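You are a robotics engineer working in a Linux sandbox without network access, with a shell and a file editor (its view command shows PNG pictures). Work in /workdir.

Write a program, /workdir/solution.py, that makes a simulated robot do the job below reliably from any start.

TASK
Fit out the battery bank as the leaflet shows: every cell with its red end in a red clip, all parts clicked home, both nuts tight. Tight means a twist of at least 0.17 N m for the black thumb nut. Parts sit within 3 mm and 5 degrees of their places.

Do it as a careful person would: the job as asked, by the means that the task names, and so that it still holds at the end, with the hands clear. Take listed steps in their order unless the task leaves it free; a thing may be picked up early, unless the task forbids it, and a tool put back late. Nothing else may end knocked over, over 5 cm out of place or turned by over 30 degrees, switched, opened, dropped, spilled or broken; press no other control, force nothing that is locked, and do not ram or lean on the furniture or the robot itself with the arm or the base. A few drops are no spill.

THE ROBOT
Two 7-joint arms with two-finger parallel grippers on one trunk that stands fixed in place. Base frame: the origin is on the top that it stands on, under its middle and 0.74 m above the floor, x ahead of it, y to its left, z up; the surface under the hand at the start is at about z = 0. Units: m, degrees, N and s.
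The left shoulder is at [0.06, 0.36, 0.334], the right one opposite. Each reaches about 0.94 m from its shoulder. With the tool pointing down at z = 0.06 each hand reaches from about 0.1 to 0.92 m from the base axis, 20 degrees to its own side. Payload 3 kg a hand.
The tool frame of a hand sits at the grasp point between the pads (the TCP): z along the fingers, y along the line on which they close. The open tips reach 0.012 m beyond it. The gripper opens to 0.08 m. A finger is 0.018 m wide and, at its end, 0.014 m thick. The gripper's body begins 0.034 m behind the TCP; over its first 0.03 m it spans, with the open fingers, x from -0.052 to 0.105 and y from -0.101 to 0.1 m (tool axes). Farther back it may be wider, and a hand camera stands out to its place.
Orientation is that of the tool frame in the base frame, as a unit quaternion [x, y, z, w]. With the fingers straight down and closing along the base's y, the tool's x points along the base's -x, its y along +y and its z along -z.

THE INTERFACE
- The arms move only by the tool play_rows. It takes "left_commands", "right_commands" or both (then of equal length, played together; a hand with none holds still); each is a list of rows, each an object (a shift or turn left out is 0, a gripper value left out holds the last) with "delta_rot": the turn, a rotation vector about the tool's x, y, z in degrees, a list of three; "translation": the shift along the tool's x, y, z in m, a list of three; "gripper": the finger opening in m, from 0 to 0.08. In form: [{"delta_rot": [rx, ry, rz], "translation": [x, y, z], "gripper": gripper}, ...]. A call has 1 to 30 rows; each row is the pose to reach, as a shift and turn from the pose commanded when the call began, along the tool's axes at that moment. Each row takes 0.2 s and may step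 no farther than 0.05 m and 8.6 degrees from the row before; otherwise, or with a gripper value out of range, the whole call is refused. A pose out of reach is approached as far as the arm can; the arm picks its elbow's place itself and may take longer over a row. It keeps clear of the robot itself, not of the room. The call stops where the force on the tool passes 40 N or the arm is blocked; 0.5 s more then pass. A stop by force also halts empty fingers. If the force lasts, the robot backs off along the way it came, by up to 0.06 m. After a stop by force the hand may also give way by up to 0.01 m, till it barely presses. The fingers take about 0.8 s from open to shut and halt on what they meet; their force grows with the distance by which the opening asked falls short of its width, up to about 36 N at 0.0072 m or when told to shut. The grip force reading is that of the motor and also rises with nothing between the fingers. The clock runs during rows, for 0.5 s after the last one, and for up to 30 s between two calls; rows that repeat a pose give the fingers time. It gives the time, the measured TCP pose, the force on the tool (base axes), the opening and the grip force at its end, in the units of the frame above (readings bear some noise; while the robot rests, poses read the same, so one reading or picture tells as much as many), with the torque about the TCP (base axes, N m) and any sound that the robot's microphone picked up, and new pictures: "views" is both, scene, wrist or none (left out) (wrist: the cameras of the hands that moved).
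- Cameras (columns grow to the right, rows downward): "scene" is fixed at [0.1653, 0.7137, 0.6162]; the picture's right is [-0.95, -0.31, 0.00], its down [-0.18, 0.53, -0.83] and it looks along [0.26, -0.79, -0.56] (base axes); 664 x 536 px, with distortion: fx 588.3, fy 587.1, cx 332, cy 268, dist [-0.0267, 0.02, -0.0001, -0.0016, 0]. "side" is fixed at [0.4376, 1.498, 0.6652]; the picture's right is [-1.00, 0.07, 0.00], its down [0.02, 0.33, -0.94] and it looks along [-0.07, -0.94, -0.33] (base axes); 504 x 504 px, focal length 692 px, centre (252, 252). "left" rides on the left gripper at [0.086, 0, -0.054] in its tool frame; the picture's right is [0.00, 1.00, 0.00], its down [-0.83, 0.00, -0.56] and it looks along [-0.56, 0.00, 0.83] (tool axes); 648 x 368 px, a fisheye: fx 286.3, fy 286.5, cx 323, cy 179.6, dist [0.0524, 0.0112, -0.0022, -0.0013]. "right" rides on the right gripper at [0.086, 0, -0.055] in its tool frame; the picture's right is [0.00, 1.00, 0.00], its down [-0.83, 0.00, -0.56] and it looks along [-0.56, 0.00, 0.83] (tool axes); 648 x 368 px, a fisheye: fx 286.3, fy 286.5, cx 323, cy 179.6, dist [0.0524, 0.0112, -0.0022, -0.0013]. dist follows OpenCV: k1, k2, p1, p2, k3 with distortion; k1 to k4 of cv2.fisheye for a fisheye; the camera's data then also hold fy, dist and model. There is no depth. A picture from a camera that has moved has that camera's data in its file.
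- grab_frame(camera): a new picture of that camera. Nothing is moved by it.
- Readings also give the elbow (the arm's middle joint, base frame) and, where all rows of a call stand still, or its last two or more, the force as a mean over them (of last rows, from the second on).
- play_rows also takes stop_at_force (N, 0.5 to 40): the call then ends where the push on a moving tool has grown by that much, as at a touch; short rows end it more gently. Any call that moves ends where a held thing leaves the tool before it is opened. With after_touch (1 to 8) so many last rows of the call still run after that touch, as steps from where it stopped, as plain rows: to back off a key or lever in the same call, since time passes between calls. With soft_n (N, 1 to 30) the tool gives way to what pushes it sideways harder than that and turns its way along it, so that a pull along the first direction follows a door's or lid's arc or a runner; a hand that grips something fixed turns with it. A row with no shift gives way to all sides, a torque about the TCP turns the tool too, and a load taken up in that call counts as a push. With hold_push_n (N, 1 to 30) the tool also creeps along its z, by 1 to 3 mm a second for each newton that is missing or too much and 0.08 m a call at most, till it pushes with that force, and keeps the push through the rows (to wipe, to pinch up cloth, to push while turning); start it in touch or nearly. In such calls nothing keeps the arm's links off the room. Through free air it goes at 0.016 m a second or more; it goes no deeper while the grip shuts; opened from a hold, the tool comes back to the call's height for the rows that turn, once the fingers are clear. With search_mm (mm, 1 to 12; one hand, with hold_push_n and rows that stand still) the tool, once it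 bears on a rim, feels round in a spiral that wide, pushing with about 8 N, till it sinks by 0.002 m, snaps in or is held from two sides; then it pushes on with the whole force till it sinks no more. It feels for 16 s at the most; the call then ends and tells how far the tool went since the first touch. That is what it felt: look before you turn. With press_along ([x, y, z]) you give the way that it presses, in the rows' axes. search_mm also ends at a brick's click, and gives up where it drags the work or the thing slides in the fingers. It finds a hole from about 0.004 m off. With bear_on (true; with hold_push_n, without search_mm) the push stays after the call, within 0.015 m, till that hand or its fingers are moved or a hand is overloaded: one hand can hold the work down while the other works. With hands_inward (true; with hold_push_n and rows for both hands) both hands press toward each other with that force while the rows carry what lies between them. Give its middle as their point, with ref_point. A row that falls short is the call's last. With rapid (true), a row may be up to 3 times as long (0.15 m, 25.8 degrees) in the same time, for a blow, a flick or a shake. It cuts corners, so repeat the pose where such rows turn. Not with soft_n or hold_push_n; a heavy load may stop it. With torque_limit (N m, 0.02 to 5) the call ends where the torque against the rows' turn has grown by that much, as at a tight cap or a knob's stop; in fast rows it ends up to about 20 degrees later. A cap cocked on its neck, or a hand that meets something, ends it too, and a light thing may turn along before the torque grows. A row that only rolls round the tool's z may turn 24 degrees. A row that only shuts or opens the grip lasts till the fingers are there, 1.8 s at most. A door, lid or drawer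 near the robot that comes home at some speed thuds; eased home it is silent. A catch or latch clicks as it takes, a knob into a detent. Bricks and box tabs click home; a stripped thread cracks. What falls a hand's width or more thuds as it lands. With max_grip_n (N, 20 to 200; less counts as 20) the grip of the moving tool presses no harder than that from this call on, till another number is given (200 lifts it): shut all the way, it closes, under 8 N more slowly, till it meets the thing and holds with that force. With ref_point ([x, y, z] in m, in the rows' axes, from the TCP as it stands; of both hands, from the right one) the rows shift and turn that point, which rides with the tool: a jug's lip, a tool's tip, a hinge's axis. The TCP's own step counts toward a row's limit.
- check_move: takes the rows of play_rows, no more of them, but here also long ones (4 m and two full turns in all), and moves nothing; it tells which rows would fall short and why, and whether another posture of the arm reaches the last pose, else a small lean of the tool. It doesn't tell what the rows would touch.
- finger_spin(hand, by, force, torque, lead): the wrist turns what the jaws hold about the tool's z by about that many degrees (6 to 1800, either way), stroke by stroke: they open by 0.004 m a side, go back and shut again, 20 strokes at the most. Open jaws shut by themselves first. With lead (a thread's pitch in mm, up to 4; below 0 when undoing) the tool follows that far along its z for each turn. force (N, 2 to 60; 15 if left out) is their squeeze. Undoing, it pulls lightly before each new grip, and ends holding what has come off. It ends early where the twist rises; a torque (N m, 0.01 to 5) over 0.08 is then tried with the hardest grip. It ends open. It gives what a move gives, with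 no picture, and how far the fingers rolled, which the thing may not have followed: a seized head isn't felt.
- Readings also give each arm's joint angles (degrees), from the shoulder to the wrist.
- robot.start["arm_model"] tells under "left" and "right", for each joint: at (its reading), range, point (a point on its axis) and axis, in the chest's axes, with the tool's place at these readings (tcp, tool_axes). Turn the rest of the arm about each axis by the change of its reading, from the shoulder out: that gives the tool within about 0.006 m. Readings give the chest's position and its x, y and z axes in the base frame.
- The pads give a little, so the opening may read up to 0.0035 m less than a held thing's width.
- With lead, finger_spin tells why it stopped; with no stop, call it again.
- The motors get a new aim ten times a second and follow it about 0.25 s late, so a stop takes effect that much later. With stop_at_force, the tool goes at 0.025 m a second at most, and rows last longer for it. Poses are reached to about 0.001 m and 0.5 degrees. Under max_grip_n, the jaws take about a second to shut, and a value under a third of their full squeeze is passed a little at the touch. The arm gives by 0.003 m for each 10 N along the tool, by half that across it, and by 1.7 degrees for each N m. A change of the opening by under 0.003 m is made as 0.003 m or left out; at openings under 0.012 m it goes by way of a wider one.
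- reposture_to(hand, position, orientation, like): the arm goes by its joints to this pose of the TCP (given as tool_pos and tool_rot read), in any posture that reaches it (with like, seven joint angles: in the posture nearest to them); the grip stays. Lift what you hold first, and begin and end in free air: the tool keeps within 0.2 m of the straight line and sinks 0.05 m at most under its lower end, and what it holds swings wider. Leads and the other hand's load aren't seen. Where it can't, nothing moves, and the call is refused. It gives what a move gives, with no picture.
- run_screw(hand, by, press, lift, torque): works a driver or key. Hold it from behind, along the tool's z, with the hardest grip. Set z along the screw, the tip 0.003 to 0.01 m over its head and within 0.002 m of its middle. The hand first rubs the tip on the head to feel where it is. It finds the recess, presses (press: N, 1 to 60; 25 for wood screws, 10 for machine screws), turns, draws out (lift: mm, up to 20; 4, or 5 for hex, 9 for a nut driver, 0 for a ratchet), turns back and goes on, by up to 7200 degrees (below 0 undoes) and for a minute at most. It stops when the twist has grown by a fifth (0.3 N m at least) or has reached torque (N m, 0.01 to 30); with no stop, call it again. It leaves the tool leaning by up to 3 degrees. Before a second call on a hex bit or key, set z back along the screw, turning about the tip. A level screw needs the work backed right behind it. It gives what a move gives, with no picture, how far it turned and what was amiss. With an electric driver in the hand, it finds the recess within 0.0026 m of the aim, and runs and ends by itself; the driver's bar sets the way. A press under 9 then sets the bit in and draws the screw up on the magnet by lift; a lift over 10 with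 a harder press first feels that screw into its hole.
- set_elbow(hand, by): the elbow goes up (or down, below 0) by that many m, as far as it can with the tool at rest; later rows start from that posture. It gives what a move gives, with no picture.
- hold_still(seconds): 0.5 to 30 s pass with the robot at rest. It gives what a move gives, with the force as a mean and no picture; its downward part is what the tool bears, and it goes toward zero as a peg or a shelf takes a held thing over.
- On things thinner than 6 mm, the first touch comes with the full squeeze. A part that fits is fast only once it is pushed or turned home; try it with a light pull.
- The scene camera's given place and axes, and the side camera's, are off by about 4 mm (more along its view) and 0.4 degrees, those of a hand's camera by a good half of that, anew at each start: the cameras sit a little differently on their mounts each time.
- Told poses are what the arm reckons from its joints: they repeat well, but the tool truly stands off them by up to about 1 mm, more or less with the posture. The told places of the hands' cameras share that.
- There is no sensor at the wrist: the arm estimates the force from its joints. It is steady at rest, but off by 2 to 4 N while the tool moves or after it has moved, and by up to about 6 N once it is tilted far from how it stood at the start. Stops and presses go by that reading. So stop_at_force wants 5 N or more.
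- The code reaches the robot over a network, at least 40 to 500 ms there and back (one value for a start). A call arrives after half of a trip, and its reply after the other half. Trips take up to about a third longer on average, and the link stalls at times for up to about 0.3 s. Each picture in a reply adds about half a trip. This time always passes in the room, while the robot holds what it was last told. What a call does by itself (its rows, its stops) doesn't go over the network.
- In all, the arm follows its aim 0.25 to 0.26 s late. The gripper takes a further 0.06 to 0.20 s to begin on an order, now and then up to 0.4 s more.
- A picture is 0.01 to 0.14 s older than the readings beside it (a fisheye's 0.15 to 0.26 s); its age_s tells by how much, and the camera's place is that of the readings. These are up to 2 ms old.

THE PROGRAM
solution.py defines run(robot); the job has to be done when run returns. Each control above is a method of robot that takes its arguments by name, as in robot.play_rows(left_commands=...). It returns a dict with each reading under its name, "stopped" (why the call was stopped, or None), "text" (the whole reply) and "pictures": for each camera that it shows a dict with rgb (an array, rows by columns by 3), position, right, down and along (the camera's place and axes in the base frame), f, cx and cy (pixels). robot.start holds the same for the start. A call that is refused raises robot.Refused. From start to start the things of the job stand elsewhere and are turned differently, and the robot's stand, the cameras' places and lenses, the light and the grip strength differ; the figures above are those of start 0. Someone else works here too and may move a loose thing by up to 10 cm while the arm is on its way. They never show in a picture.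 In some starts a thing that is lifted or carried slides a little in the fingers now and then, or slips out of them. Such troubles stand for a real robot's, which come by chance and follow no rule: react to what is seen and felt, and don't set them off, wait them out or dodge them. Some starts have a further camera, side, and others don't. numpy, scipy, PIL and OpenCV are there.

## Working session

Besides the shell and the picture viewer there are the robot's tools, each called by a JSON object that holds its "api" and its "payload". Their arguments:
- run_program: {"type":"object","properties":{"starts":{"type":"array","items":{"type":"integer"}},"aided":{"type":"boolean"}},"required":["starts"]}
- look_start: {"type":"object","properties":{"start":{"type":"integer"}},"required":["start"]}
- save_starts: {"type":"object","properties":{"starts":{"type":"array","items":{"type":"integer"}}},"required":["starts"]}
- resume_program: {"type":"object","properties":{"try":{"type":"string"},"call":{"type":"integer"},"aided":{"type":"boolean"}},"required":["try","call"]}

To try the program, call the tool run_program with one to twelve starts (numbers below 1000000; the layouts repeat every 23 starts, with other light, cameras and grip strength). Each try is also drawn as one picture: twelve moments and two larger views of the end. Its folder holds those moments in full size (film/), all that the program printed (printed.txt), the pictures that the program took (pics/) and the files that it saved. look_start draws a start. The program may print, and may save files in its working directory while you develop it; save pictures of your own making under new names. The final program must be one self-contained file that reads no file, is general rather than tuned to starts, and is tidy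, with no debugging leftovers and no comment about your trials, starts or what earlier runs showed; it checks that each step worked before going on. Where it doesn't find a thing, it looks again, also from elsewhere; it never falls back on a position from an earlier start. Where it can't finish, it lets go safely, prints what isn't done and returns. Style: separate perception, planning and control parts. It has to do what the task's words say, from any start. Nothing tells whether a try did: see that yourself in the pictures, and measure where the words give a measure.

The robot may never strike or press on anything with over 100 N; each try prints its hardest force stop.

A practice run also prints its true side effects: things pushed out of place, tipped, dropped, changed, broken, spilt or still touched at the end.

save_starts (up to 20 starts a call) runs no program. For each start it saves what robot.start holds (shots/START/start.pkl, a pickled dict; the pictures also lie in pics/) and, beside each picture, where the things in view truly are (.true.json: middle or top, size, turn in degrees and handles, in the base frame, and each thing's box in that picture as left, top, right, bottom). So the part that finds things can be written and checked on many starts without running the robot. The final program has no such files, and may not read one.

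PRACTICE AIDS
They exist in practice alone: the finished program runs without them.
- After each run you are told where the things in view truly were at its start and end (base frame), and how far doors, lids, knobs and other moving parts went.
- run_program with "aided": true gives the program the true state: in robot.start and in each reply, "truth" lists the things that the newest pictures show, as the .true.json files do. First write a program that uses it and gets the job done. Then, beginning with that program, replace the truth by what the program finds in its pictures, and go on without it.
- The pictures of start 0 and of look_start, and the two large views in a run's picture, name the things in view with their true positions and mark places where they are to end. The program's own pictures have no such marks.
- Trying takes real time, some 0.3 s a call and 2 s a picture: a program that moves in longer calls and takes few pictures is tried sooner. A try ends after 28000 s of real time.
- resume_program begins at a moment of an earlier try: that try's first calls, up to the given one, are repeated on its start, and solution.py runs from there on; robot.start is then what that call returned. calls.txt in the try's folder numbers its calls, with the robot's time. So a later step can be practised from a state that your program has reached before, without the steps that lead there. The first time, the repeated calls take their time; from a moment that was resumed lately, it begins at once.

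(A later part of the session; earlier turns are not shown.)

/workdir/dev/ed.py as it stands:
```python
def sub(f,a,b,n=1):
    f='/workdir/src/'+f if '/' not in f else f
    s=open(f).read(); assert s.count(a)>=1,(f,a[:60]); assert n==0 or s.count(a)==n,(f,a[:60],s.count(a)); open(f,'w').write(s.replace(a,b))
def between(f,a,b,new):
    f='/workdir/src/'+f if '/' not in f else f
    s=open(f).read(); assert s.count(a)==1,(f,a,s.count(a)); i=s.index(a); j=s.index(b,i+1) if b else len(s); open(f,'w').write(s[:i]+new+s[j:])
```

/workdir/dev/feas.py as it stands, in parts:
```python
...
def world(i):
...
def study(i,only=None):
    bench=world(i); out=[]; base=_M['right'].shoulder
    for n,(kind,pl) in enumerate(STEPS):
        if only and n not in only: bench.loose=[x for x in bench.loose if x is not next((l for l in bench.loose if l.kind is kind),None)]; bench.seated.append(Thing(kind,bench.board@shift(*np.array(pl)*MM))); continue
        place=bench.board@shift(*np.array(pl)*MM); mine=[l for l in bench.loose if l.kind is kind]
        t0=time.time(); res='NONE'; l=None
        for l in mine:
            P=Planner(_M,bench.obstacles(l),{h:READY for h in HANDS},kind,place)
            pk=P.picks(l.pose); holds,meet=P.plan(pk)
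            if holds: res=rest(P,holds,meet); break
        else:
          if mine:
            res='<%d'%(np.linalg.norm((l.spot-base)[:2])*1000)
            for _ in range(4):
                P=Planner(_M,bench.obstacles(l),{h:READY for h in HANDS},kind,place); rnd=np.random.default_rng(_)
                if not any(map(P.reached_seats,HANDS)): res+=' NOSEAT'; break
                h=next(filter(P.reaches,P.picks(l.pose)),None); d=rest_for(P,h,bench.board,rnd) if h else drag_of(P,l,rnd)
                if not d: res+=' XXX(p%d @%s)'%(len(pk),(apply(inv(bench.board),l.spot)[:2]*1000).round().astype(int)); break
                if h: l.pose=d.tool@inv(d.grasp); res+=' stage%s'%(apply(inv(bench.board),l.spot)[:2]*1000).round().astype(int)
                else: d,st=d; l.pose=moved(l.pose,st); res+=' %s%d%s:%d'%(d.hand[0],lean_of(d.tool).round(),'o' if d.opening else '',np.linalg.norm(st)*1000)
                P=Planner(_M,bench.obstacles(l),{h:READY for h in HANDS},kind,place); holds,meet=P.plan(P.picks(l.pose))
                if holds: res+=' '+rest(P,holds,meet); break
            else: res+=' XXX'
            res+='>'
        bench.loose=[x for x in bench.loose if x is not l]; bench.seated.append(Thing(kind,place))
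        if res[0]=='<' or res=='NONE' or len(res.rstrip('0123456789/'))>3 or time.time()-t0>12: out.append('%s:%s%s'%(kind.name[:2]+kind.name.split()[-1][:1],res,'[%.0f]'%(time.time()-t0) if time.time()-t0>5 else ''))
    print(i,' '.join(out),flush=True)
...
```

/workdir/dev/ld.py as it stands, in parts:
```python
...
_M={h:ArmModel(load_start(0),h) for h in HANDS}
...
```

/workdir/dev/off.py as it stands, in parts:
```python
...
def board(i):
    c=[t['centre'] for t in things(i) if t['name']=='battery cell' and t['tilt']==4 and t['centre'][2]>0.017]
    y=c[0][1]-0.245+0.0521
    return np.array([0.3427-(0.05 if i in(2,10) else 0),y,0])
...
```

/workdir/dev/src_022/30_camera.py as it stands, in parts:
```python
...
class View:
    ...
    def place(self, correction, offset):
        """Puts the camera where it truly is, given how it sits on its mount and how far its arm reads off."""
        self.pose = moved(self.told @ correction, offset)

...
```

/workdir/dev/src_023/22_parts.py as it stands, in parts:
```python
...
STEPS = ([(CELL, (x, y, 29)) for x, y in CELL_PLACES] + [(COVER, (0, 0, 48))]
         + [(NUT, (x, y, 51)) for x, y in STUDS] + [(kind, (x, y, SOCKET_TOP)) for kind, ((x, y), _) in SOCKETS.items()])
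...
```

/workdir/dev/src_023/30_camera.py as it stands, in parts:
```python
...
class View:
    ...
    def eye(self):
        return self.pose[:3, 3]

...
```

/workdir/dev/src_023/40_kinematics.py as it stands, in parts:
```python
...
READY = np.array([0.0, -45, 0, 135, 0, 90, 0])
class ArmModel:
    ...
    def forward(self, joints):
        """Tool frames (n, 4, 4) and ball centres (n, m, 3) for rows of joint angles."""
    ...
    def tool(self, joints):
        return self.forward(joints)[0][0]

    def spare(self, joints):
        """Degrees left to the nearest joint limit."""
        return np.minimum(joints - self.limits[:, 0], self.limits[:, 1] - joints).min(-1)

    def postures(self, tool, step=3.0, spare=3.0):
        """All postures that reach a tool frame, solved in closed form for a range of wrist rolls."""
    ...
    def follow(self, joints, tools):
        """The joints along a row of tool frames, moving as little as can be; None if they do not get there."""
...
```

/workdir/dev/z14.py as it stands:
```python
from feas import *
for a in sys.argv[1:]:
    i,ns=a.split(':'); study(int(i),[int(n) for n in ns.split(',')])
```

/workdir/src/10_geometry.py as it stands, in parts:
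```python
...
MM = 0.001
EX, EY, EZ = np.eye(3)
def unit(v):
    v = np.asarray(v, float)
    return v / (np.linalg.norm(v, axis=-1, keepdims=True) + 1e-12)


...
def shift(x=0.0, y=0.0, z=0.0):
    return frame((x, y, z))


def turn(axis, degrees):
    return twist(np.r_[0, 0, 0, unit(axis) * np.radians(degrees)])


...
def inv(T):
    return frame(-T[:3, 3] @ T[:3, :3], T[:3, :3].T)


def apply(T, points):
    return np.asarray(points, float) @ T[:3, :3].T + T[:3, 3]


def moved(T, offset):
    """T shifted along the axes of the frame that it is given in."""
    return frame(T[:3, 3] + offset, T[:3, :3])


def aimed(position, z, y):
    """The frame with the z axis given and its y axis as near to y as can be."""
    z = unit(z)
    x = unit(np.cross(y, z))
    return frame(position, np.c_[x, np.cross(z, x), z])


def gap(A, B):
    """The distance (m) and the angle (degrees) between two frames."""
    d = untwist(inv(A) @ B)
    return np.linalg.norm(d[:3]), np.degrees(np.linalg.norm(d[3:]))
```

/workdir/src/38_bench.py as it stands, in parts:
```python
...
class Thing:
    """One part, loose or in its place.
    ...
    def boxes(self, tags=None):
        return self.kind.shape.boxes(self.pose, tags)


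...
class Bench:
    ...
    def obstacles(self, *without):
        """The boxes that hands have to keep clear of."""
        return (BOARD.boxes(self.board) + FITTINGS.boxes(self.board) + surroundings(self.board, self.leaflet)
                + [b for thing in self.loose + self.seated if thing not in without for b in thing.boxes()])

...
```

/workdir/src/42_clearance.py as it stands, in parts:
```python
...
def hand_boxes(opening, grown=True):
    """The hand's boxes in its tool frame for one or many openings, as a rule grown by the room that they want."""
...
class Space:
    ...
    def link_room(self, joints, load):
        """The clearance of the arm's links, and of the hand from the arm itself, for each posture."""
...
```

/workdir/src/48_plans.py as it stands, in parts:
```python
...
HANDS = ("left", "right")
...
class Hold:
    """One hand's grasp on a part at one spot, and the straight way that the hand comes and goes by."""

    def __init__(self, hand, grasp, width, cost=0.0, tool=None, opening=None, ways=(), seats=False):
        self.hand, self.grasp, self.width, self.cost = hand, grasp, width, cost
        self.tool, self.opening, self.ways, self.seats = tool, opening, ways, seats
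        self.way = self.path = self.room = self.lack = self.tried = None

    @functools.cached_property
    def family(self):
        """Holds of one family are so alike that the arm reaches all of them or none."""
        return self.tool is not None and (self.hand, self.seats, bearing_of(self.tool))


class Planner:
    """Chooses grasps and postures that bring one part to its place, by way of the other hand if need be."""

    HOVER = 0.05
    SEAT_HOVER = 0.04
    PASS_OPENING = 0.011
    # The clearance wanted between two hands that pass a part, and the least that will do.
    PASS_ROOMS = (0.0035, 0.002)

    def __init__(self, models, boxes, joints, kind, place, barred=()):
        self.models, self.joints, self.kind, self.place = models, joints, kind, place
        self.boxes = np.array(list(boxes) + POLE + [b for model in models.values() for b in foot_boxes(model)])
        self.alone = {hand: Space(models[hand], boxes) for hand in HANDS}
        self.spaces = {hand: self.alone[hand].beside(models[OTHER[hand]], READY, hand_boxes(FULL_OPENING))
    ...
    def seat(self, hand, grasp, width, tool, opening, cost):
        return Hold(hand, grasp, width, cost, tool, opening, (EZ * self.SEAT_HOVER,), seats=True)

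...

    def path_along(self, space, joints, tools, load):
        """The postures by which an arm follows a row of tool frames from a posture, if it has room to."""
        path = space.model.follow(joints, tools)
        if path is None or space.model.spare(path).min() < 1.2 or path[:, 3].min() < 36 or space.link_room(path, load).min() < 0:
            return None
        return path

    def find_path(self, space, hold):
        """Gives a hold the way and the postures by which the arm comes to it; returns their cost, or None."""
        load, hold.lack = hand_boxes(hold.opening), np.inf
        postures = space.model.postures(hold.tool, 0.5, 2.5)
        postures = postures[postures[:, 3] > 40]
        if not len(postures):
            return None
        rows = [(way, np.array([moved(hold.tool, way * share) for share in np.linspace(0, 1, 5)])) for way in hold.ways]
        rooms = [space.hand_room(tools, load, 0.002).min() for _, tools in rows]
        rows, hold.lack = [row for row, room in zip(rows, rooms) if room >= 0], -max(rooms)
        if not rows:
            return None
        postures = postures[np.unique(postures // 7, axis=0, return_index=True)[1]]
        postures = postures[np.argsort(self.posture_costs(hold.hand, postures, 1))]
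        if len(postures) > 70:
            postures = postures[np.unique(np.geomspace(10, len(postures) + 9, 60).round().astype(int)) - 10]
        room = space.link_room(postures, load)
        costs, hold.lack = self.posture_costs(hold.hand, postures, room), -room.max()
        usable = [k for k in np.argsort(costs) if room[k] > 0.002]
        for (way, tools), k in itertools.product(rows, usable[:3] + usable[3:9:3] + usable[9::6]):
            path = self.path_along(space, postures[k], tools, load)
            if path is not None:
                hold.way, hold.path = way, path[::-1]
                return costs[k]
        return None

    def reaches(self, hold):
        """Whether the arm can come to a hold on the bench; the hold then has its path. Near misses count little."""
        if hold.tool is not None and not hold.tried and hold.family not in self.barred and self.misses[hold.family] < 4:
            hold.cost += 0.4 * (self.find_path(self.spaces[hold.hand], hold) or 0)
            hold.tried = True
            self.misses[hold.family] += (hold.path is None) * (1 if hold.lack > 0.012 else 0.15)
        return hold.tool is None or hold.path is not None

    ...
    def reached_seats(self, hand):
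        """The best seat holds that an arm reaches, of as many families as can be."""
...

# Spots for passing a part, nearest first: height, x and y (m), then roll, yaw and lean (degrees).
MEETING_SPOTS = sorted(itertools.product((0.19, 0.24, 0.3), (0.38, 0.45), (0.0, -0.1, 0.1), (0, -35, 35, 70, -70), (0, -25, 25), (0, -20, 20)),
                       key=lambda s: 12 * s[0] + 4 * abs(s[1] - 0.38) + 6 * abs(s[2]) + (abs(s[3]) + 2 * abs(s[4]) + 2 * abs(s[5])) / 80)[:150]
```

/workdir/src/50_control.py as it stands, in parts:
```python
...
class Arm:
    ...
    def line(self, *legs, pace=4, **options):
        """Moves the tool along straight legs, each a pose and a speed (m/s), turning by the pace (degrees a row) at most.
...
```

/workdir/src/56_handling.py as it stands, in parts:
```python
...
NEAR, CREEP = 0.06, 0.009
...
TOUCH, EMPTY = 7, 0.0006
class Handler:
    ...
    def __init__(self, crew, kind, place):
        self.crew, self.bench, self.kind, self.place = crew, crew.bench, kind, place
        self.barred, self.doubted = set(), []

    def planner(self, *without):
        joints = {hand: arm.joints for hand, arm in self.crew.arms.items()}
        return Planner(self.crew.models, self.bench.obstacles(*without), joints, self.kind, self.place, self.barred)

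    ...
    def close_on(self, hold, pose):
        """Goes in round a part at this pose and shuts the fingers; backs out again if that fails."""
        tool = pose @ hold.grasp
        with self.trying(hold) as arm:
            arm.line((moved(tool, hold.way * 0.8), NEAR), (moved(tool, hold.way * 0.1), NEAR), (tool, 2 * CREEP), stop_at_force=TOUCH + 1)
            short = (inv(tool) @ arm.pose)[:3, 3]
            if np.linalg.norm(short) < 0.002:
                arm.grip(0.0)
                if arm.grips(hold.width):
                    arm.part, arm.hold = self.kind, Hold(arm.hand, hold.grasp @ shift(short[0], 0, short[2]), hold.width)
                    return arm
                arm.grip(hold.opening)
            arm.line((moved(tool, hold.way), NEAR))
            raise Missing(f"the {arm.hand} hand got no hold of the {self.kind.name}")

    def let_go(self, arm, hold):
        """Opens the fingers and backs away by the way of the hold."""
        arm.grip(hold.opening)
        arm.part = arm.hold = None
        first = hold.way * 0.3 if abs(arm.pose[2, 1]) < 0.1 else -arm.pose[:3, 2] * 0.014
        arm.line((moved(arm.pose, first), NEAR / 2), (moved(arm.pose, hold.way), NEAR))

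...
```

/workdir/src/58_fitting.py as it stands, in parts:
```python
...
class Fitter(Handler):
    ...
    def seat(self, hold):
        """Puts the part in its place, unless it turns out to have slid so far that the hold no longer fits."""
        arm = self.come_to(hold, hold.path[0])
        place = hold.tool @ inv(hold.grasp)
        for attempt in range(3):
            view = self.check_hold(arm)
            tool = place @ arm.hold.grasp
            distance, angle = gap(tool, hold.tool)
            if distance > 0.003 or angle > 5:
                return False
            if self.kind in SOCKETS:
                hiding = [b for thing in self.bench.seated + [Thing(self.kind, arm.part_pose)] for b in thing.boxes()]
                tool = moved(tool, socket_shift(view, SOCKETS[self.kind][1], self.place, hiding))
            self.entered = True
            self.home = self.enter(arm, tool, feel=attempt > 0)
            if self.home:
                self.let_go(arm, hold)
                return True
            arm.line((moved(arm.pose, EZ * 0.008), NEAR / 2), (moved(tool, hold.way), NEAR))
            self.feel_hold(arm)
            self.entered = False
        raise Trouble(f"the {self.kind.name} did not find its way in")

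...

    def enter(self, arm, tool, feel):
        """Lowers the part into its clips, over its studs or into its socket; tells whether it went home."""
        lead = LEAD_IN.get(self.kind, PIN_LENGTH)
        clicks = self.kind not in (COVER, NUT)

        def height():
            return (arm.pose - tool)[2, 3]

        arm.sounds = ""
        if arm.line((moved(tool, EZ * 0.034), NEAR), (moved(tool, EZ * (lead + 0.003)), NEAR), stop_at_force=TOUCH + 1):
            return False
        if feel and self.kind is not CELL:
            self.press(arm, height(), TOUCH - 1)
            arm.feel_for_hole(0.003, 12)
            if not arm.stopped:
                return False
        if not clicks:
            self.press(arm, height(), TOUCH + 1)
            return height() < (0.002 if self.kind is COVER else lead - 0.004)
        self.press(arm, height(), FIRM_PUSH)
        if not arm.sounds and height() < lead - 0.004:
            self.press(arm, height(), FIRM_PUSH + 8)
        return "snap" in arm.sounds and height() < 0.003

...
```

```bash
cd /workdir/dev; export OMP_NUM_THREADS=1 OPENBLAS_NUM_THREADS=1; python - <<'E'
from ed import *
sub('48_plans.py',"    SEAT_HOVER = 0.04\n","    SEAT_WAYS = (EZ * 0.04, EZ * 0.028)\n")
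sub('48_plans.py',"(EZ * self.SEAT_HOVER,), seats=True)","self.SEAT_WAYS, seats=True)")
sub('48_plans.py',"""                hold.way, hold.path = way, path[::-1]
                return costs[k]""","""                hold.way, hold.path = way, path[::-1]
                return costs[k] + 200 * (np.linalg.norm(hold.ways[0]) - np.linalg.norm(way))""")
sub('58_fitting.py',"self.enter(arm, tool, feel=attempt > 0)","self.enter(arm, tool, hold.way, feel=attempt > 0)")
sub('58_fitting.py',"def enter(self, arm, tool, feel):","def enter(self, arm, tool, way, feel):")
sub('58_fitting.py',"(moved(tool, EZ * 0.034), NEAR)","(moved(tool, way * 0.85), NEAR)")
E
grep -n "SEAT_HOVER" ../src/*.py; cat > z16.py <<'E'
from feas import *
from feas import _M
np.set_printoptions(precision=0,suppress=True,linewidth=200)
i=int(sys.argv[1])
for n in map(int,sys.argv[2:]):
  bench=world(i); bench.loose=[]
  for kind,pl in STEPS[:n]: bench.seated.append(Thing(kind,bench.board@shift(*np.array(pl)*MM)))
  kind,pl=STEPS[n]; place=bench.board@shift(*np.array(pl)*MM); P=Planner(_M,bench.obstacles(),{h:READY for h in HANDS},kind,place)
  for hand in HANDS:
    S=P.reached_seats(hand); print(n,hand,len(S))
    for h in sorted(S,key=lambda h:h.cost)[:4]:
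        sp=P.spaces[hand]
        print('  z',h.tool[:3,2]*100,'p',(h.tool[:3,3]-place[:3,3])*1000,'c %.1f'%h.cost,h.way*1000,h.path[0],h.path[-1],sp.link_room(h.path,hand_boxes(h.opening))*1000)
E
python z16.py 10 13 14 15 16 17; python z14.py 10:16
```

```text
13 left 11
  z [-26.  -0. -97.] p [ 4.  0. 26.] c 2.6 [ 0.  0. 40.] [ 40.  57.  45.  86. -27.  55. -92.] [ 41.  60.  43.  85. -29.  53. -92.] [11. 18. 28. 40. 55.]
  z [-26.  -0. -97.] p [ 7.  0. 26.] c 3.2 [ 0.  0. 40.] [ 40.  57.  45.  86. -27.  56. -93.] [ 41.  60.  42.  85. -28.  53. -93.] [19. 25. 35. 47. 61.]
  z [-26.  -0. -97.] p [ 2.  0. 28.] c 3.5 [ 0.  0. 40.] [ 38.  58.  47.  87. -30.  56. -91.] [ 40.  61.  45.  85. -31.  53. -91.] [13. 19. 28. 40. 54.]
  z [-26.  -0. -97.] p [ 5.  0. 28.] c 3.6 [ 0.  0. 40.] [ 40.  56.  45.  86. -27.  56. -92.] [ 41.  60.  43.  85. -29.  53. -92.] [12. 18. 27. 39. 53.]
13 right 0
14 left 8
  z [-26.  -0. -97.] p [ 5.  0. 28.] c 3.7 [ 0.  0. 40.] [ 39.  67.  54.  76. -39.  63. -88.] [ 40.  70.  52.  74. -40.  61. -88.] [ 7. 13. 22. 34. 48.]
  z [-26.  -0. -97.] p [10.  0. 26.] c 3.8 [ 0.  0. 40.] [ 40.  65.  51.  75. -35.  62. -90.] [ 42.  69.  49.  74. -37.  60. -90.] [15. 22. 31. 43. 57.]
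  z [-26.  -0. -97.] p [ 8.  0. 28.] c 4.2 [ 0.  0. 40.] [ 41.  64.  50.  76. -33.  62. -91.] [ 43.  68.  48.  74. -35.  59. -91.] [ 0.  7. 16. 27. 41.]
  z [-26.  -0. -97.] p [ 5.  0. 30.] c 4.6 [ 0.  0. 40.] [ 39.  67.  54.  76. -39.  64. -88.] [ 40.  70.  52.  74. -40.  61. -88.] [ 7. 13. 22. 33. 47.]
14 right 0
15 left 8
  z [-26.  -0. -97.] p [ 5.  0. 28.] c 4.0 [ 0.  0. 40.] [ 40.  81.  69.  62. -56.  75. -85.] [ 41.  84.  68.  61. -58.  72. -86.] [12. 18. 27. 38. 52.]
  z [-26.  -0. -97.] p [10.  0. 26.] c 4.0 [ 0.  0. 40.] [ 45.  72.  55.  63. -40.  69. -90.] [ 46.  76.  53.  61. -41.  66. -91.] [ 3. 10. 19. 30. 45.]
  z [-26.  -0. -97.] p [ 8.  0. 28.] c 4.5 [ 0.  0. 40.] [ 41.  78.  65.  62. -51.  73. -87.] [ 43.  81.  63.  61. -53.  70. -88.] [14. 20. 29. 40. 53.]
  z [-26.  -0. -97.] p [ 2.  0. 30.] c 4.8 [ 0.  0. 40.] [ 41.  80.  68.  63. -55.  74. -85.] [ 42.  83.  66.  61. -56.  72. -86.] [ 0.  6. 15. 26. 39.]
15 right 0
16 left 0
16 right 1
  z [  -0.    0. -100.] p [ 6.  0. 17.] c 4.3 [ 0.  0. 28.] [-51.   4.  42. 168. 162.  -9.   8.] [-10.  10.   7. 168. 152.  -2.  25.] [15. 13. 13. 13. 13.]
17 left 0
17 right 43
  z [  -0.    0. -100.] p [ 0. -0.  7.] c 1.7 [ 0.  0. 40.] [-64.   6.  36. 164. 163. -11. -11.] [-28.  14.   5. 164. 154.  -3.   3.] [57. 56. 56. 54. 54.]
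  z [  -0.    0. -100.] p [ 0. -0. 11.] c 2.2 [ 0.  0. 28.] [-57.   7.  32. 165. 157. -10.  -2.] [-29.  13.   7. 164. 152.  -3.   6.] [56. 56. 55. 54. 54.]
  z [  -0.    0. -100.] p [3. 0. 7.] c 2.3 [ 0.  0. 40.] [-65.   6.  39. 164. 160. -12.  -7.] [-27.  14.   5. 164. 151.  -3.   7.] [63. 61. 61. 60. 60.]
  z [  -0.    0. -100.] p [-3. -0.  7.] c 2.3 [ 0.  0. 40.] [-69.   6.  42. 165. 160. -11.  -8.] [-26.  14.   4. 165. 151.  -2.   7.] [51. 50. 50. 48. 48.]
10 blf:<312 stage[-292 -304] stage[-206 -344] stage[-182 -305] stage[-201 -284] XXX>[56]
```

```bash
cd /workdir/dev; export OMP_NUM_THREADS=1 OPENBLAS_NUM_THREADS=1; cat > z17.py <<'E'
from feas import *
from feas import _M
np.set_printoptions(precision=0,suppress=True,linewidth=200)
L,R=_M['left'],_M['right']
q=np.array([53.,90,73,39,-62,79,-92]); T=L.tool(q)
path=L.follow(q,[moved(T,EZ*z) for z in (0,0.02,0.04)])
for qr in ([0,-45,0,135,0,90,0],[-30,-45,0,135,0,90,0],[30,-45,0,135,0,90,0],[-60,-45,0,135,0,90,0],[-90,-45,0,135,0,90,0],[0,-70,0,135,0,90,0],[-30,-20,0,100,0,90,0]):
  b=R.forward(np.array(qr,float))[1][0]
  for p in path[[0,2]]:
    a=L.forward(p)[1][0]
    d=np.linalg.norm(a[:,None]-b[None],axis=-1)-L.RADIUS[:,None]-R.RADIUS[None]
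    i,j=np.unravel_index(d.argmin(),d.shape)
    print(qr,p,round(d.min()*1000),L.BALLS[i],R.BALLS[j],a[i]*1000,b[j]*1000)
E
python z17.py
```

```text
[0, -45, 0, 135, 0, 90, 0] [ 53.  90.  73.  39. -62.  79. -92.] 25 [ 5.  0. 82.  0. 50.] [ 2.  0.  0. 25. 60.] [ 183. -325.  278.] [  60. -335.  334.]
[0, -45, 0, 135, 0, 90, 0] [ 51.  87.  74.  42. -61.  81. -90.] 17 [ 5.  0. 82.  0. 50.] [ 2.  0.  0. 25. 60.] [ 185. -322.  317.] [  60. -335.  334.]
[-30, -45, 0, 135, 0, 90, 0] [ 53.  90.  73.  39. -62.  79. -92.] -3 [  5.   0.  88. -48.  40.] [ 2.  0.  0. 72. 59.] [ 178. -278.  288.] [  96. -298.  334.]
[-30, -45, 0, 135, 0, 90, 0] [ 51.  87.  74.  42. -61.  81. -90.] -15 [ 5.  0. 82.  0. 50.] [ 2.  0.  0. 72. 59.] [ 185. -322.  317.] [  96. -298.  334.]
[30, -45, 0, 135, 0, 90, 0] [ 53.  90.  73.  39. -62.  79. -92.] 18 [ 5.  0. 82.  0. 50.] [  1.   0. -50. -50.  58.] [ 183. -325.  278.] [  85. -403.  284.]
[30, -45, 0, 135, 0, 90, 0] [ 51.  87.  74.  42. -61.  81. -90.] 19 [ 5.  0. 82.  0. 50.] [  1.   0. -25.   0.  60.] [ 185. -322.  317.] [  72. -382.  334.]
[-60, -45, 0, 135, 0, 90, 0] [ 53.  90.  73.  39. -62.  79. -92.] -27 [ 5.  0. 82.  0. 50.] [ 2.  0.  0. 72. 59.] [ 183. -325.  278.] [ 122. -324.  334.]
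[-60, -45, 0, 135, 0, 90, 0] [ 51.  87.  74.  42. -61.  81. -90.] -44 [ 5.  0. 82.  0. 50.] [ 2.  0.  0. 72. 59.] [ 185. -322.  317.] [ 122. -324.  334.]
[-90, -45, 0, 135, 0, 90, 0] [ 53.  90.  73.  39. -62.  79. -92.] -26 [ 5.  0. 82.  0. 50.] [ 2.  0.  0. 72. 59.] [ 183. -325.  278.] [ 132. -360.  334.]
[-90, -45, 0, 135, 0, 90, 0] [ 51.  87.  74.  42. -61.  81. -90.] -41 [ 5.  0. 82.  0. 50.] [ 2.  0.  0. 72. 59.] [ 185. -322.  317.] [ 132. -360.  334.]
[0, -70, 0, 135, 0, 90, 0] [ 53.  90.  73.  39. -62.  79. -92.] 25 [ 5.  0. 82.  0. 50.] [ 2.  0.  0. 25. 60.] [ 183. -325.  278.] [  60. -335.  334.]
[0, -70, 0, 135, 0, 90, 0] [ 51.  87.  74.  42. -61.  81. -90.] 17 [ 5.  0. 82.  0. 50.] [ 2.  0.  0. 25. 60.] [ 185. -322.  317.] [  60. -335.  334.]
[-30, -20, 0, 100, 0, 90, 0] [ 53.  90.  73.  39. -62.  79. -92.] -3 [  5.   0.  88. -48.  40.] [ 2.  0.  0. 72. 59.] [ 178. -278.  288.] [  96. -298.  334.]
[-30, -20, 0, 100, 0, 90, 0] [ 51.  87.  74.  42. -61.  81. -90.] -15 [ 5.  0. 82.  0. 50.] [ 2.  0.  0. 72. 59.] [ 185. -322.  317.] [  96. -298.  334.]
```

```bash
cd /workdir/dev; export OMP_NUM_THREADS=1 OPENBLAS_NUM_THREADS=1; cat > z18.py <<'E'
from feas import *
from feas import _M
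np.set_printoptions(precision=0,suppress=True,linewidth=200)
i=10;n=16
bench=world(i); bench.loose=[]
for kind,pl in STEPS[:n]: bench.seated.append(Thing(kind,bench.board@shift(*np.array(pl)*MM)))
kind,pl=STEPS[n]; place=bench.board@shift(*np.array(pl)*MM); P=Planner(_M,bench.obstacles(),{h:READY for h in HANDS},kind,place)
sp=P.spaces['right']; load=hand_boxes(0.019)
for dx,dz in ((0,0),(0,13),(0,20),(0,28),(0,40),(8,24),(22,40),(35,40)):
    T=aimed(place[:3,3]+np.array([6+dx,0,23+dz])*MM,-EZ,-EY)
    assert T[0,0]>0.9
    Q=sp.model.postures(T,0.25,1.5); lr=sp.link_room(Q,load)*1000; Q=Q[lr>0]; 
    print(dx,dz,len(Q),Q[::max(len(Q)//4,1)].round().astype(int).tolist(),lr.max().round())
print([(k.name,(k.shape.boxes(np.eye(4))[0][3:]*1000).round().tolist()) for k,_ in STEPS[6:]])
E
python z18.py
```

```text
0 0 349 [[-30, 6, -11, 172, -133, -2, -88], [-20, 8, -14, 169, -148, -4, -66], [-18, 9, -9, 167, -162, -5, -44], [-15, 8, 14, 169, 148, -4, 30], [-6, 6, 11, 172, 133, -2, 52]] 13.0
0 13 421 [[11, 6, -45, 170, -145, -7, -70], [-31, 6, 22, 167, 162, -7, 8], [-46, 6, 46, 170, 144, -7, 34], [142, -6, -147, 169, 154, -7, 21], [125, -5, -122, 172, 135, -7, 48]] 13.0
0 20 117 [[19, 5, -48, 168, -156, -9, -52], [12, 5, -38, 168, -161, -9, -45], [-51, 5, 43, 168, 159, -9, 14], [133, -5, -141, 168, 161, -9, 10], [126, -5, -132, 168, 156, -9, 17]] 14.0
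0 28 0 [] -87.0Traceback (most recent call last):
  File "/workdir/dev/z18.py", line 13, in <module>
    print(dx,dz,len(Q),Q[::max(len(Q)//4,1)].round().astype(int).tolist(),lr.max().round())
                                                                          ~~~~~~^^
    return umr_maximum(a, axis, None, out, keepdims, initial, where)
ValueError: zero-size array to reduction operation maximum which has no identity
```

```bash
cd /workdir/dev; export OMP_NUM_THREADS=1 OPENBLAS_NUM_THREADS=1; python - <<'E'
from ed import *
sub('48_plans.py',"    SEAT_WAYS = (EZ * 0.04, EZ * 0.028)\n","    SEAT_HOVER = 0.04\n")
sub('48_plans.py',"""        return Hold(hand, grasp, width, cost, tool, opening, self.SEAT_WAYS, seats=True)
""","""        \"\"\"A hold at the part's place. The hand comes from straight above, or else on a curve from the side off the columns.\"\"\"
        outward = unit(min(((self.place[:3, 3] - model.shoulder) * [1, 1, 0] for model in self.models.values()), key=np.linalg.norm))
        return Hold(hand, grasp, width, cost, tool, opening, [EZ * self.SEAT_HOVER + outward * side for side in (0, 0.024)], seats=True)
""")
sub('48_plans.py',"""    @functools.cached_property
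    def family(self):""","""    def offset(self, share, way=None):
        \"\"\"How far the hand is from the hold at this share of its way. A part leaves and meets its place straight up.\"\"\"
        aside = max(1.5 * share - 0.5, 0) if self.seats else share
        return (self.way if way is None else way) * [aside, aside, share]

    @functools.cached_property
    def family(self):""")
sub('48_plans.py',"moved(hold.tool, way * share) for share in np.linspace(0, 1, 5)","moved(hold.tool, hold.offset(share, way)) for share in np.linspace(0, 1, 4)")
sub('48_plans.py',"return costs[k] + 200 * (np.linalg.norm(hold.ways[0]) - np.linalg.norm(way))","return costs[k] + 2 * (hold.seats and way is not hold.ways[0])")
sub('48_plans.py',"postures[:, 3] > 40]","postures[:, 3] > 37]")
sub('48_plans.py',"path[:, 3].min() < 36","path[:, 3].min() < 35")
sub('48_plans.py',"the straight way that the hand comes and goes by","the way that the hand comes and goes by")
sub('58_fitting.py',"self.enter(arm, tool, hold.way, feel=attempt > 0)","self.enter(arm, tool, hold, feel=attempt > 0)")
sub('58_fitting.py',"def enter(self, arm, tool, way, feel):","def enter(self, arm, tool, hold, feel):")
sub('58_fitting.py',"(moved(tool, way * 0.85), NEAR)","(moved(tool, hold.offset(0.85)), NEAR)")
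sub('58_fitting.py',"arm.line((moved(arm.pose, EZ * 0.008), NEAR / 2), (moved(tool, hold.way), NEAR))","arm.line((moved(arm.pose, EZ * 0.008), NEAR / 2), (moved(tool, hold.offset(0.6)), NEAR), (moved(tool, hold.way), NEAR))")
sub('56_handling.py',"arm.line((moved(tool, hold.way * 0.8), NEAR), (moved(tool, hold.way * 0.1), NEAR), (tool, 2 * CREEP), stop_at_force=TOUCH + 1)",
 "arm.line(*[(moved(tool, hold.offset(share)), NEAR) for share in (0.8, 0.33, 0.1)], (tool, 2 * CREEP), stop_at_force=TOUCH + 1)")
sub('56_handling.py',"            arm.line((moved(tool, hold.way), NEAR))\n            raise Missing","            arm.line((moved(tool, hold.offset(0.33)), NEAR), (moved(tool, hold.way), NEAR))\n            raise Missing")
sub('56_handling.py',"first = hold.way * 0.3 if","first = hold.offset(0.33) if")
E
python z16.py 10 15 16 17; python z14.py 10:16
```

```text
15 left 8
  z [-26.  -0. -97.] p [ 5.  0. 28.] c 4.0 [ 0.  0. 40.] [ 40.  81.  69.  62. -56.  75. -85.] [ 41.  84.  68.  61. -58.  72. -86.] [12. 21. 34. 52.]
  z [-26.  -0. -97.] p [10.  0. 26.] c 4.0 [ 0.  0. 40.] [ 45.  72.  55.  63. -40.  69. -90.] [ 46.  76.  53.  61. -41.  66. -91.] [ 3. 12. 26. 45.]
  z [-26.  -0. -97.] p [ 8.  0. 28.] c 4.5 [ 0.  0. 40.] [ 41.  78.  65.  62. -51.  73. -87.] [ 43.  81.  63.  61. -53.  70. -88.] [14. 23. 36. 53.]
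  z [-26.  -0. -97.] p [ 2.  0. 30.] c 4.8 [ 0.  0. 40.] [ 41.  80.  68.  63. -55.  74. -85.] [ 42.  83.  66.  61. -56.  72. -86.] [ 0.  9. 22. 39.]
15 right 0
16 left 0
16 right 0
17 left 0
17 right 21
  z [  -0.    0. -100.] p [ 0. -0.  7.] c 1.7 [ 0.  0. 40.] [-64.   6.  37. 165. 162. -11. -10.] [-28.  14.   5. 164. 154.  -3.   3.] [57. 56. 54. 54.]
  z [  -0.    0. -100.] p [3. 0. 7.] c 2.3 [ 0.  0. 40.] [-66.   6.  40. 164. 160. -12.  -7.] [-27.  14.   5. 164. 151.  -3.   7.] [63. 61. 60. 60.]
  z [  -0.    0. -100.] p [-3. -0.  7.] c 2.3 [ 0.  0. 40.] [-65.   6.  37. 165. 162. -11. -11.] [-28.  14.   4. 164. 154.  -2.   2.] [51. 50. 48. 48.]
  z [ -0.  50. -87.] p [ 0. -5. 29.] c 4.7 [ 0.  0. 40.] [-114.  -95.   96.  172.   87.  122.  -19.] [-115.  -92.  105.  171.   96.  119.  -18.] [50. 49. 47. 45.]
10 blf:<312 NOSEAT>
```

```bash
cd /workdir/dev; export OMP_NUM_THREADS=1 OPENBLAS_NUM_THREADS=1; cat > z18.py <<'E'
from feas import *
from feas import _M
np.set_printoptions(precision=0,suppress=True,linewidth=200)
i=10;n=16
bench=world(i); bench.loose=[]
for kind,pl in STEPS[:n]: bench.seated.append(Thing(kind,bench.board@shift(*np.array(pl)*MM)))
kind,pl=STEPS[n]; place=bench.board@shift(*np.array(pl)*MM); P=Planner(_M,bench.obstacles(),{h:READY for h in HANDS},kind,place)
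load=hand_boxes(0.019)
def best(hand,T):
    sp=P.spaces[hand]; Q=sp.model.postures(T,0.25,1.5)
    if not len(Q): return None
    lr=sp.link_room(Q,load)*1000; k=lr.argmax()
    return int(lr[k]),int((lr>2).sum()),Q[k].round().astype(int).tolist()
for dx,dz in ((0,0),(0,13),(6,20),(12,27),(24,40),(35,40),(45,40)):
    print('R',dx,dz,best('right',aimed(place[:3,3]+np.array([6+dx,0,21+dz])*MM,-EZ,-EY)))
for lean in (10,15,20,25,30):
  for tilt in (0,3):
    z=unit(np.array([-np.sin(np.radians(lean)),-np.sin(np.radians(tilt)),-np.cos(np.radians(lean))]))
    print('L',lean,tilt,[best('left',aimed(place[:3,3]+np.array([8+dx,0,27+dz])*MM,z,-EY)) for dx,dz in ((0,0),(0,40),(20,40))])
print([(k.name,(np.array(k.shape.boxes(np.eye(4)))[:,3:]*1000).round().tolist()) for k,_ in STEPS[16:17]])
E
python z18.py
```

```text
R 0 0 (12, 353, [-16, 10, 7, 167, 162, -4, 9])
R 0 13 (12, 435, [152, -6, -161, 167, 162, -7, 8])
R 6 20 (25, 317, [-53, 6, 50, 168, 150, -9, 26])
R 12 27 (38, 150, [-53, 5, 45, 166, 161, -11, 10])
R 24 40 None
R 35 40 None
R 45 40 None
L 10 0 [(-3, 0, [50, 96, 88, 43, -83, 84, -87]), (-48, 0, [49, 94, 91, 46, -84, 87, -86]), (6, 6, [-130, -93, -91, 41, -81, 87, -89])]
L 10 3 [(22, 30, [46, 95, 84, 51, -80, 79, -84]), (-29, 0, [44, 96, 93, 53, -87, 85, -83]), (31, 40, [45, 95, 91, 50, -84, 84, -86])]
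L 15 0 [(35, 38, [52, 97, 91, 38, -81, 85, -91]), (3, 2, [50, 94, 92, 42, -80, 88, -89]), (55, 74, [53, 94, 92, 35, -79, 89, -93])]
L 15 3 [(61, 68, [-134, -96, -94, 48, -77, 79, -88]), (25, 34, [45, 97, 95, 50, -83, 85, -86]), (86, 108, [46, 96, 94, 46, -82, 85, -88])]
L 20 0 [(54, 74, [56, 96, 87, 29, -71, 85, -96]), (56, 82, [-127, -96, -83, 36, -79, 90, -92]), None]
L 20 3 [(54, 118, [47, 97, 87, 44, -72, 80, -91]), (82, 108, [46, 97, 95, 47, -78, 85, -88]), (91, 163, [47, 94, 89, 42, -72, 84, -92])]
L 25 0 [None, None, None]
L 25 3 [(48, 150, [50, 97, 88, 38, -68, 81, -94]), (87, 174, [47, 95, 90, 42, -68, 84, -92]), (86, 170, [-129, -96, -86, 34, -72, 87, -96])]
L 30 0 [None, None, None]
L 30 3 [(41, 95, [57, 91, 65, 28, -38, 80, -103]), (81, 178, [50, 97, 94, 35, -67, 87, -95]), None]
[('blue fuse', [[[0.0, 0.0, 11.0], [14.0, 5.0, 11.0]], [[-8.0, 0.0, -5.0], [4.0, 1.0, 5.0]], [[8.0, 0.0, -5.0], [4.0, 1.0, 5.0]]])]
```

```bash
cd /workdir/dev; export OMP_NUM_THREADS=1 OPENBLAS_NUM_THREADS=1; python - <<'E'
from ed import *
sub('48_plans.py',"    SEAT_HOVER = 0.04\n","    SEAT_WAYS = (EZ * 0.04, EZ * 0.028)\n")
between('48_plans.py','        """A hold at the part\'s place. The hand comes','    @functools.cached_property\n    def seat_holds',"        return Hold(hand, grasp, width, cost, tool, opening, self.SEAT_WAYS, seats=True)\n\n")
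between('48_plans.py','    def offset(self, share','    @functools.cached_property\n    def family','')
sub('48_plans.py',"moved(hold.tool, hold.offset(share, way)) for share in np.linspace(0, 1, 4)","moved(hold.tool, way * share) for share in np.linspace(0, 1, 5)")
sub('48_plans.py',"the way that the hand comes and goes by","the straight way that the hand comes and goes by")
between('48_plans.py',"        for (way, tools), k in itertools.product(rows, usable","    def reaches(",'''        for spare, (way, tools), k in itertools.product((3.5, 1.2), rows, usable[:3] + usable[3:9:3] + usable[9::6]):
            path = self.path_along(space, postures[k], tools, load, spare)
            if path is not None:
                hold.way, hold.path = way, path[::-1]
                return costs[k] + 100 * (np.linalg.norm(hold.ways[0]) - np.linalg.norm(way)) + 2 * (spare < 2)
        return None

''')
sub('48_plans.py',"def path_along(self, space, joints, tools, load):","def path_along(self, space, joints, tools, load, spare=1.2):")
sub('48_plans.py',"space.model.spare(path).min() < 1.2","space.model.spare(path).min() < spare")
sub('48_plans.py',"postures[:, 3] > 37]","postures[:, 3] > 40]")
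sub('48_plans.py',"path[:, 3].min() < 35","path[:, 3].min() < 36")
sub('58_fitting.py',"self.enter(arm, tool, hold, feel=attempt > 0)","self.enter(arm, tool, hold.way, feel=attempt > 0)")
sub('58_fitting.py',"def enter(self, arm, tool, hold, feel):","def enter(self, arm, tool, way, feel):")
sub('58_fitting.py',"(moved(tool, hold.offset(0.85)), NEAR)","(moved(tool, way * 0.85), NEAR)")
sub('58_fitting.py',"(moved(tool, hold.offset(0.6)), NEAR), ","")
sub('56_handling.py',"arm.line(*[(moved(tool, hold.offset(share)), NEAR) for share in (0.8, 0.33, 0.1)], (tool, 2 * CREEP), stop_at_force=TOUCH + 1)","arm.line((moved(tool, hold.way * 0.8), NEAR), (moved(tool, hold.way * 0.1), NEAR), (tool, 2 * CREEP), stop_at_force=TOUCH + 1)")
sub('56_handling.py',"(moved(tool, hold.offset(0.33)), NEAR), ","")
sub('56_handling.py',"first = hold.offset(0.33) if","first = hold.way * 0.33 if")
# leaning target
sub('56_handling.py',"        self.barred, self.doubted = set(), []\n","        self.barred, self.doubted = set(), []\n        self.target = reachable_pose(crew.models, self.bench.obstacles(), kind, place)\n")
sub('56_handling.py',"joints, self.kind, self.place, self.barred)","joints, self.kind, self.target, self.barred)")
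sub('48_plans.py',"\n\n# Spots for passing a part",'''

def reachable_pose(models, boxes, kind, place):
    """The pose to bring a part to: its place, or where no arm quite reaches that, the place leaned a little toward one."""
    poses = [place] + [place @ turn(unit(np.cross(EZ, apply(inv(place), model.shoulder))), 2) for model in models.values()]
    for pose in poses:
        planner = Planner(models, boxes, dict.fromkeys(HANDS, READY), kind, pose)
        if any(planner.reaches(seat) and seat.cost < 5.5 for seat in planner.seat_holds):
            return pose
    return place


# Spots for passing a part''')
sub('../dev/z16.py',"place=bench.board@shift(*np.array(pl)*MM); P=","place=bench.board@shift(*np.array(pl)*MM); t0=time.time(); p0=place; place=reachable_pose(_M,bench.obstacles(),kind,place); print(gap(place,p0),time.time()-t0); P=")
sub('../dev/feas.py',"mine=[l for l","p0=place; place=reachable_pose(_M,bench.obstacles(),kind,place); out+=['LEAN']*(place is not p0); mine=[l for l")
E
sed -n 1,63p ../src/10_geometry.py | grep -A6 "def turn"; python z16.py 10 15 16 17; python z14.py 10:16
```

```text
def turn(axis, degrees):
    return twist(np.r_[0, 0, 0, unit(axis) * np.radians(degrees)])


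def twist(v):
    """The transform of a shift v[:3] and a rotation vector v[3:]."""
    return frame(v[:3], cv2.Rodrigues(np.asarray(v[3:6], float))[0])
(np.float64(0.0), np.float64(0.0)) 0.7564616203308105
15 left 8
  z [-26.  -0. -97.] p [ 5.  0. 28.] c 4.0 [ 0.  0. 40.] [ 40.  81.  69.  62. -56.  75. -85.] [ 41.  84.  68.  61. -58.  72. -86.] [12. 18. 27. 38. 52.]
  z [-26.  -0. -97.] p [10.  0. 26.] c 4.0 [ 0.  0. 40.] [ 45.  72.  55.  63. -40.  69. -90.] [ 46.  76.  53.  61. -41.  66. -91.] [ 3. 10. 19. 30. 45.]
  z [-26.  -0. -97.] p [ 8.  0. 28.] c 4.5 [ 0.  0. 40.] [ 41.  78.  65.  62. -51.  73. -87.] [ 43.  81.  63.  61. -53.  70. -88.] [14. 20. 29. 40. 53.]
  z [-26.  -0. -97.] p [ 2.  0. 30.] c 4.8 [ 0.  0. 40.] [ 41.  80.  68.  63. -55.  74. -85.] [ 42.  83.  66.  61. -56.  72. -86.] [ 0.  6. 15. 26. 39.]
15 right 0
(np.float64(0.0), np.float64(0.0)) 1.5173892974853516
16 left 0
16 right 1
  z [  -0.    0. -100.] p [ 6.  0. 17.] c 4.6 [ 0.  0. 28.] [-51.   4.  42. 168. 162.  -9.   8.] [-10.  10.   7. 168. 152.  -2.  25.] [15. 13. 13. 13. 13.]
(np.float64(0.0), np.float64(0.0)) 0.659193754196167
17 left 0
17 right 43
  z [  -0.    0. -100.] p [ 0. -0.  7.] c 2.2 [ 0.  0. 28.] [-51.   8.  26. 165. 156.  -9.  -2.] [-28.  14.   5. 164. 154.  -3.   3.] [56. 56. 54. 54. 54.]
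  z [  -0.    0. -100.] p [-3. -0. 11.] c 2.3 [ 0.  0. 28.] [-56.   7.  30. 165. 159.  -9.  -5.] [-30.  13.   6. 164. 154.  -3.   2.] [50. 50. 49. 48. 48.]
  z [  -0.    0. -100.] p [ 0. -0. 11.] c 2.6 [ 0.  0. 28.] [-57.   7.  32. 165. 157. -10.  -2.] [-29.  13.   7. 164. 152.  -3.   6.] [56. 56. 55. 54. 54.]
  z [  -0.    0. -100.] p [3. 0. 7.] c 2.8 [ 0.  0. 28.] [-52.   8.  29. 165. 154.  -9.   2.] [-27.  14.   5. 164. 151.  -3.   7.] [61. 61. 60. 60. 60.]
10 blf:<312 stage[-292 -304] stage[-206 -344] stage[-182 -305] stage[-201 -284] XXX>[65]
```

```bash
cd /workdir/dev; export OMP_NUM_THREADS=1 OPENBLAS_NUM_THREADS=1; python - <<'E'
from ed import *
sub('48_plans.py',"        if any(planner.reaches(seat) and seat.cost < 5.5 for seat in planner.seat_holds):\n","        if any(itertools.islice(filter(planner.reaches, planner.seat_holds), 3, None)):\n")
E
python z16.py 10 16; python z14.py 10:16; cat > z19.py <<'E'
from feas import *
from feas import _M
np.set_printoptions(precision=0,suppress=True,linewidth=200)
i=int(sys.argv[1]); bench=world(i)
print('axis',apply(inv(bench.board),_M['right'].shoulder)*1000)
for l in bench.loose: print(l.kind.name,apply(inv(bench.board),l.spot)*1000,'z',l.pose[:3,2]*100,'x',l.pose[:3,0]*100)
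E
python z19.py 4; python z19.py 17; grep -n "KEEP_OUT\|WORK_AREA\|TALLEST" ../src/22_parts.py
```

```text
(np.float64(0.0), np.float64(1.9999999999979994)) 4.233139991760254
16 left 5
  z [-25.  -3. -97.] p [ 8.  1. 28.] c 5.3 [ 0.  0. 40.] [ 46.  89.  80.  49. -68.  80. -88.] [ 48.  92.  79.  47. -69.  78. -89.] [11. 17. 25. 36. 48.]
  z [-25.  -3. -97.] p [11.  1. 28.] c 5.5 [ 0.  0. 40.] [ 49.  81.  64.  50. -51.  74. -91.] [ 50.  85.  63.  47. -51.  72. -92.] [ 0.  6. 14. 25. 39.]
  z [-25.  -3. -97.] p [ 5.  1. 30.] c 5.8 [ 0.  0. 40.] [-134.  -91.  -95.   49.  -74.   82.  -86.] [-133.  -94.  -96.   47.  -75.   80.  -88.] [ 5. 11. 20. 31. 43.]
  z [-25.  -3. -97.] p [ 8.  1. 30.] c 6.0 [ 0.  0. 40.] [ 47.  85.  72.  50. -60.  77. -89.] [ 48.  88.  71.  47. -61.  75. -90.] [ 3.  9. 17. 27. 40.]
16 right 3
  z [   1.   -3. -100.] p [ 3.  1. 17.] c 3.5 [ 0.  0. 28.] [-25.   3.  21. 169. 160.  -8.  15.] [  8.  10.  -8. 169. 154.  -1.  26.] [7. 6. 5. 5. 5.]
  z [   1.   -3. -100.] p [ 3.  1. 21.] c 3.9 [ 0.  0. 28.] [-42.   2.  37. 169. 161.  -9.  13.] [ 12.   8.  -9. 170. 147.  -1.  36.] [7. 6. 5. 5. 5.]
  z [   1.   -3. -100.] p [ 6.  1. 17.] c 3.9 [ 0.  0. 28.] [-24.   3.  20. 169. 160.  -9.  15.] [  7.  10.  -7. 168. 154.  -2.  26.] [13. 12. 11. 11. 11.]
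10 LEAN
axis [-282. -113.  334.]
yellow fuse [-150. -112.    5.] z [ 19. -98.   0.] x [-98. -19.  -0.]
green fuse [ -71. -458.    5.] z [ 73. -68.  -0.] x [68. 73. -0.]
orange fuse [ 164. -375.    5.] z [-94. -34.  -0.] x [ 34. -94.  -0.]
blue fuse [ 210. -255.    5.] z [53. 85. -0.] x [-85.  53.   0.]
black relay [-175. -202.   14.] z [-93.  36.  -0.] x [36. 93. -0.]
purple relay [-202. -346.   14.] z [90. 43. -0.] x [ 43. -90.  -0.]
volt meter [ 100. -213.   13.] z [-69.  72.   0.] x [ -0.  -0. 100.]
charging module [  37. -477.   20.] z [ -0.   0. 100.] x [-10. -99.   0.]
isolator link [-135. -442.    7.] z [ 32.  94. -12.] x [-95.  33.  -0.]
cover [155. -20.  13.] z [  0.   0. 100.] x [-100.   -5.    0.]
cell [-235.  256.   11.] z [  0.   0. 100.] x [-52.  86.   0.]
cell [-43. 192.  18.] z [  0.   0. 100.] x [-100.    0.    0.]
cell [ -3. 192.  18.] z [  0.   0. 100.] x [100.   0.  -0.]
cell [ 35. 192.  18.] z [  0.   0. 100.] x [100.   0.  -0.]
cell [ 57. 134.  11.] z [  0.   0. 100.] x [   7. -100.    0.]
cell [189. 219.  11.] z [  0.   0. 100.] x [-99. -12.   0.]
nut [ 204. -188.   10.] z [  0.   0. 100.] x [100.   0.   0.]
nut [ 131. -162.   10.] z [  0.   0. 100.] x [100.   0.   0.]
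axis [-283.   87.  334.]
yellow fuse [ 147. -213.    4.] z [30. 95. -0.] x [ 95. -30.   0.]
green fuse [-188. -359.    4.] z [-16.  99.  -0.] x [99. 16.  0.]
orange fuse [-108. -452.    4.] z [ 96. -29.  -0.] x [-29. -96.   0.]
blue fuse [-176. -188.    4.] z [14. 99. -0.] x [-99.  14.  -0.]
black relay [-159. -252.   14.] z [-76.  65.  -0.] x [65. 76. -0.]
purple relay [-182.  -29.   14.] z [ 93. -36.  -0.] x [-36. -93.   0.]
volt meter [ 184. -341.   13.] z [ 62. -78.   0.] x [   0.   -0. -100.]
charging module [  76. -236.   23.] z [ 3. 24. 97.] x [ 78.  60. -17.]
isolator link [  41. -458.    7.] z [ 11. -99. -12.] x [-99. -11.   0.]
cover [147. -17.  12.] z [  0.   0. 100.] x [-100.   -7.    0.]
cell [-164.  194.   11.] z [  0.   0. 100.] x [99. 10. -0.]
cell [-43. 193.  18.] z [  0.   0. 100.] x [-100.    0.    0.]
cell [ -3. 193.  18.] z [  0.   0. 100.] x [100.   0.  -0.]
cell [ 35. 193.  18.] z [  0.   0. 100.] x [100.   0.  -0.]
cell [ 73. 193.  18.] z [  0.   0. 100.] x [-100.    0.    0.]
cell [230. 194.  11.] z [  0.   0. 100.] x [-100.   -2.    0.]
nut [ 204. -172.   10.] z [  0.   0. 100.] x [100.   0.   0.]
nut [ 115. -160.   10.] z [  0.   0. 100.] x [100.   0.   0.]
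103:WORK_AREA = ((-370, 390), (-582, 345))
104:TALLEST_PART = 36
105:KEEP_OUT = [((402, 900), (-900, 1500), (0, 1500)), ((-700, 900), (-900, -590), (0, 1500)),
```

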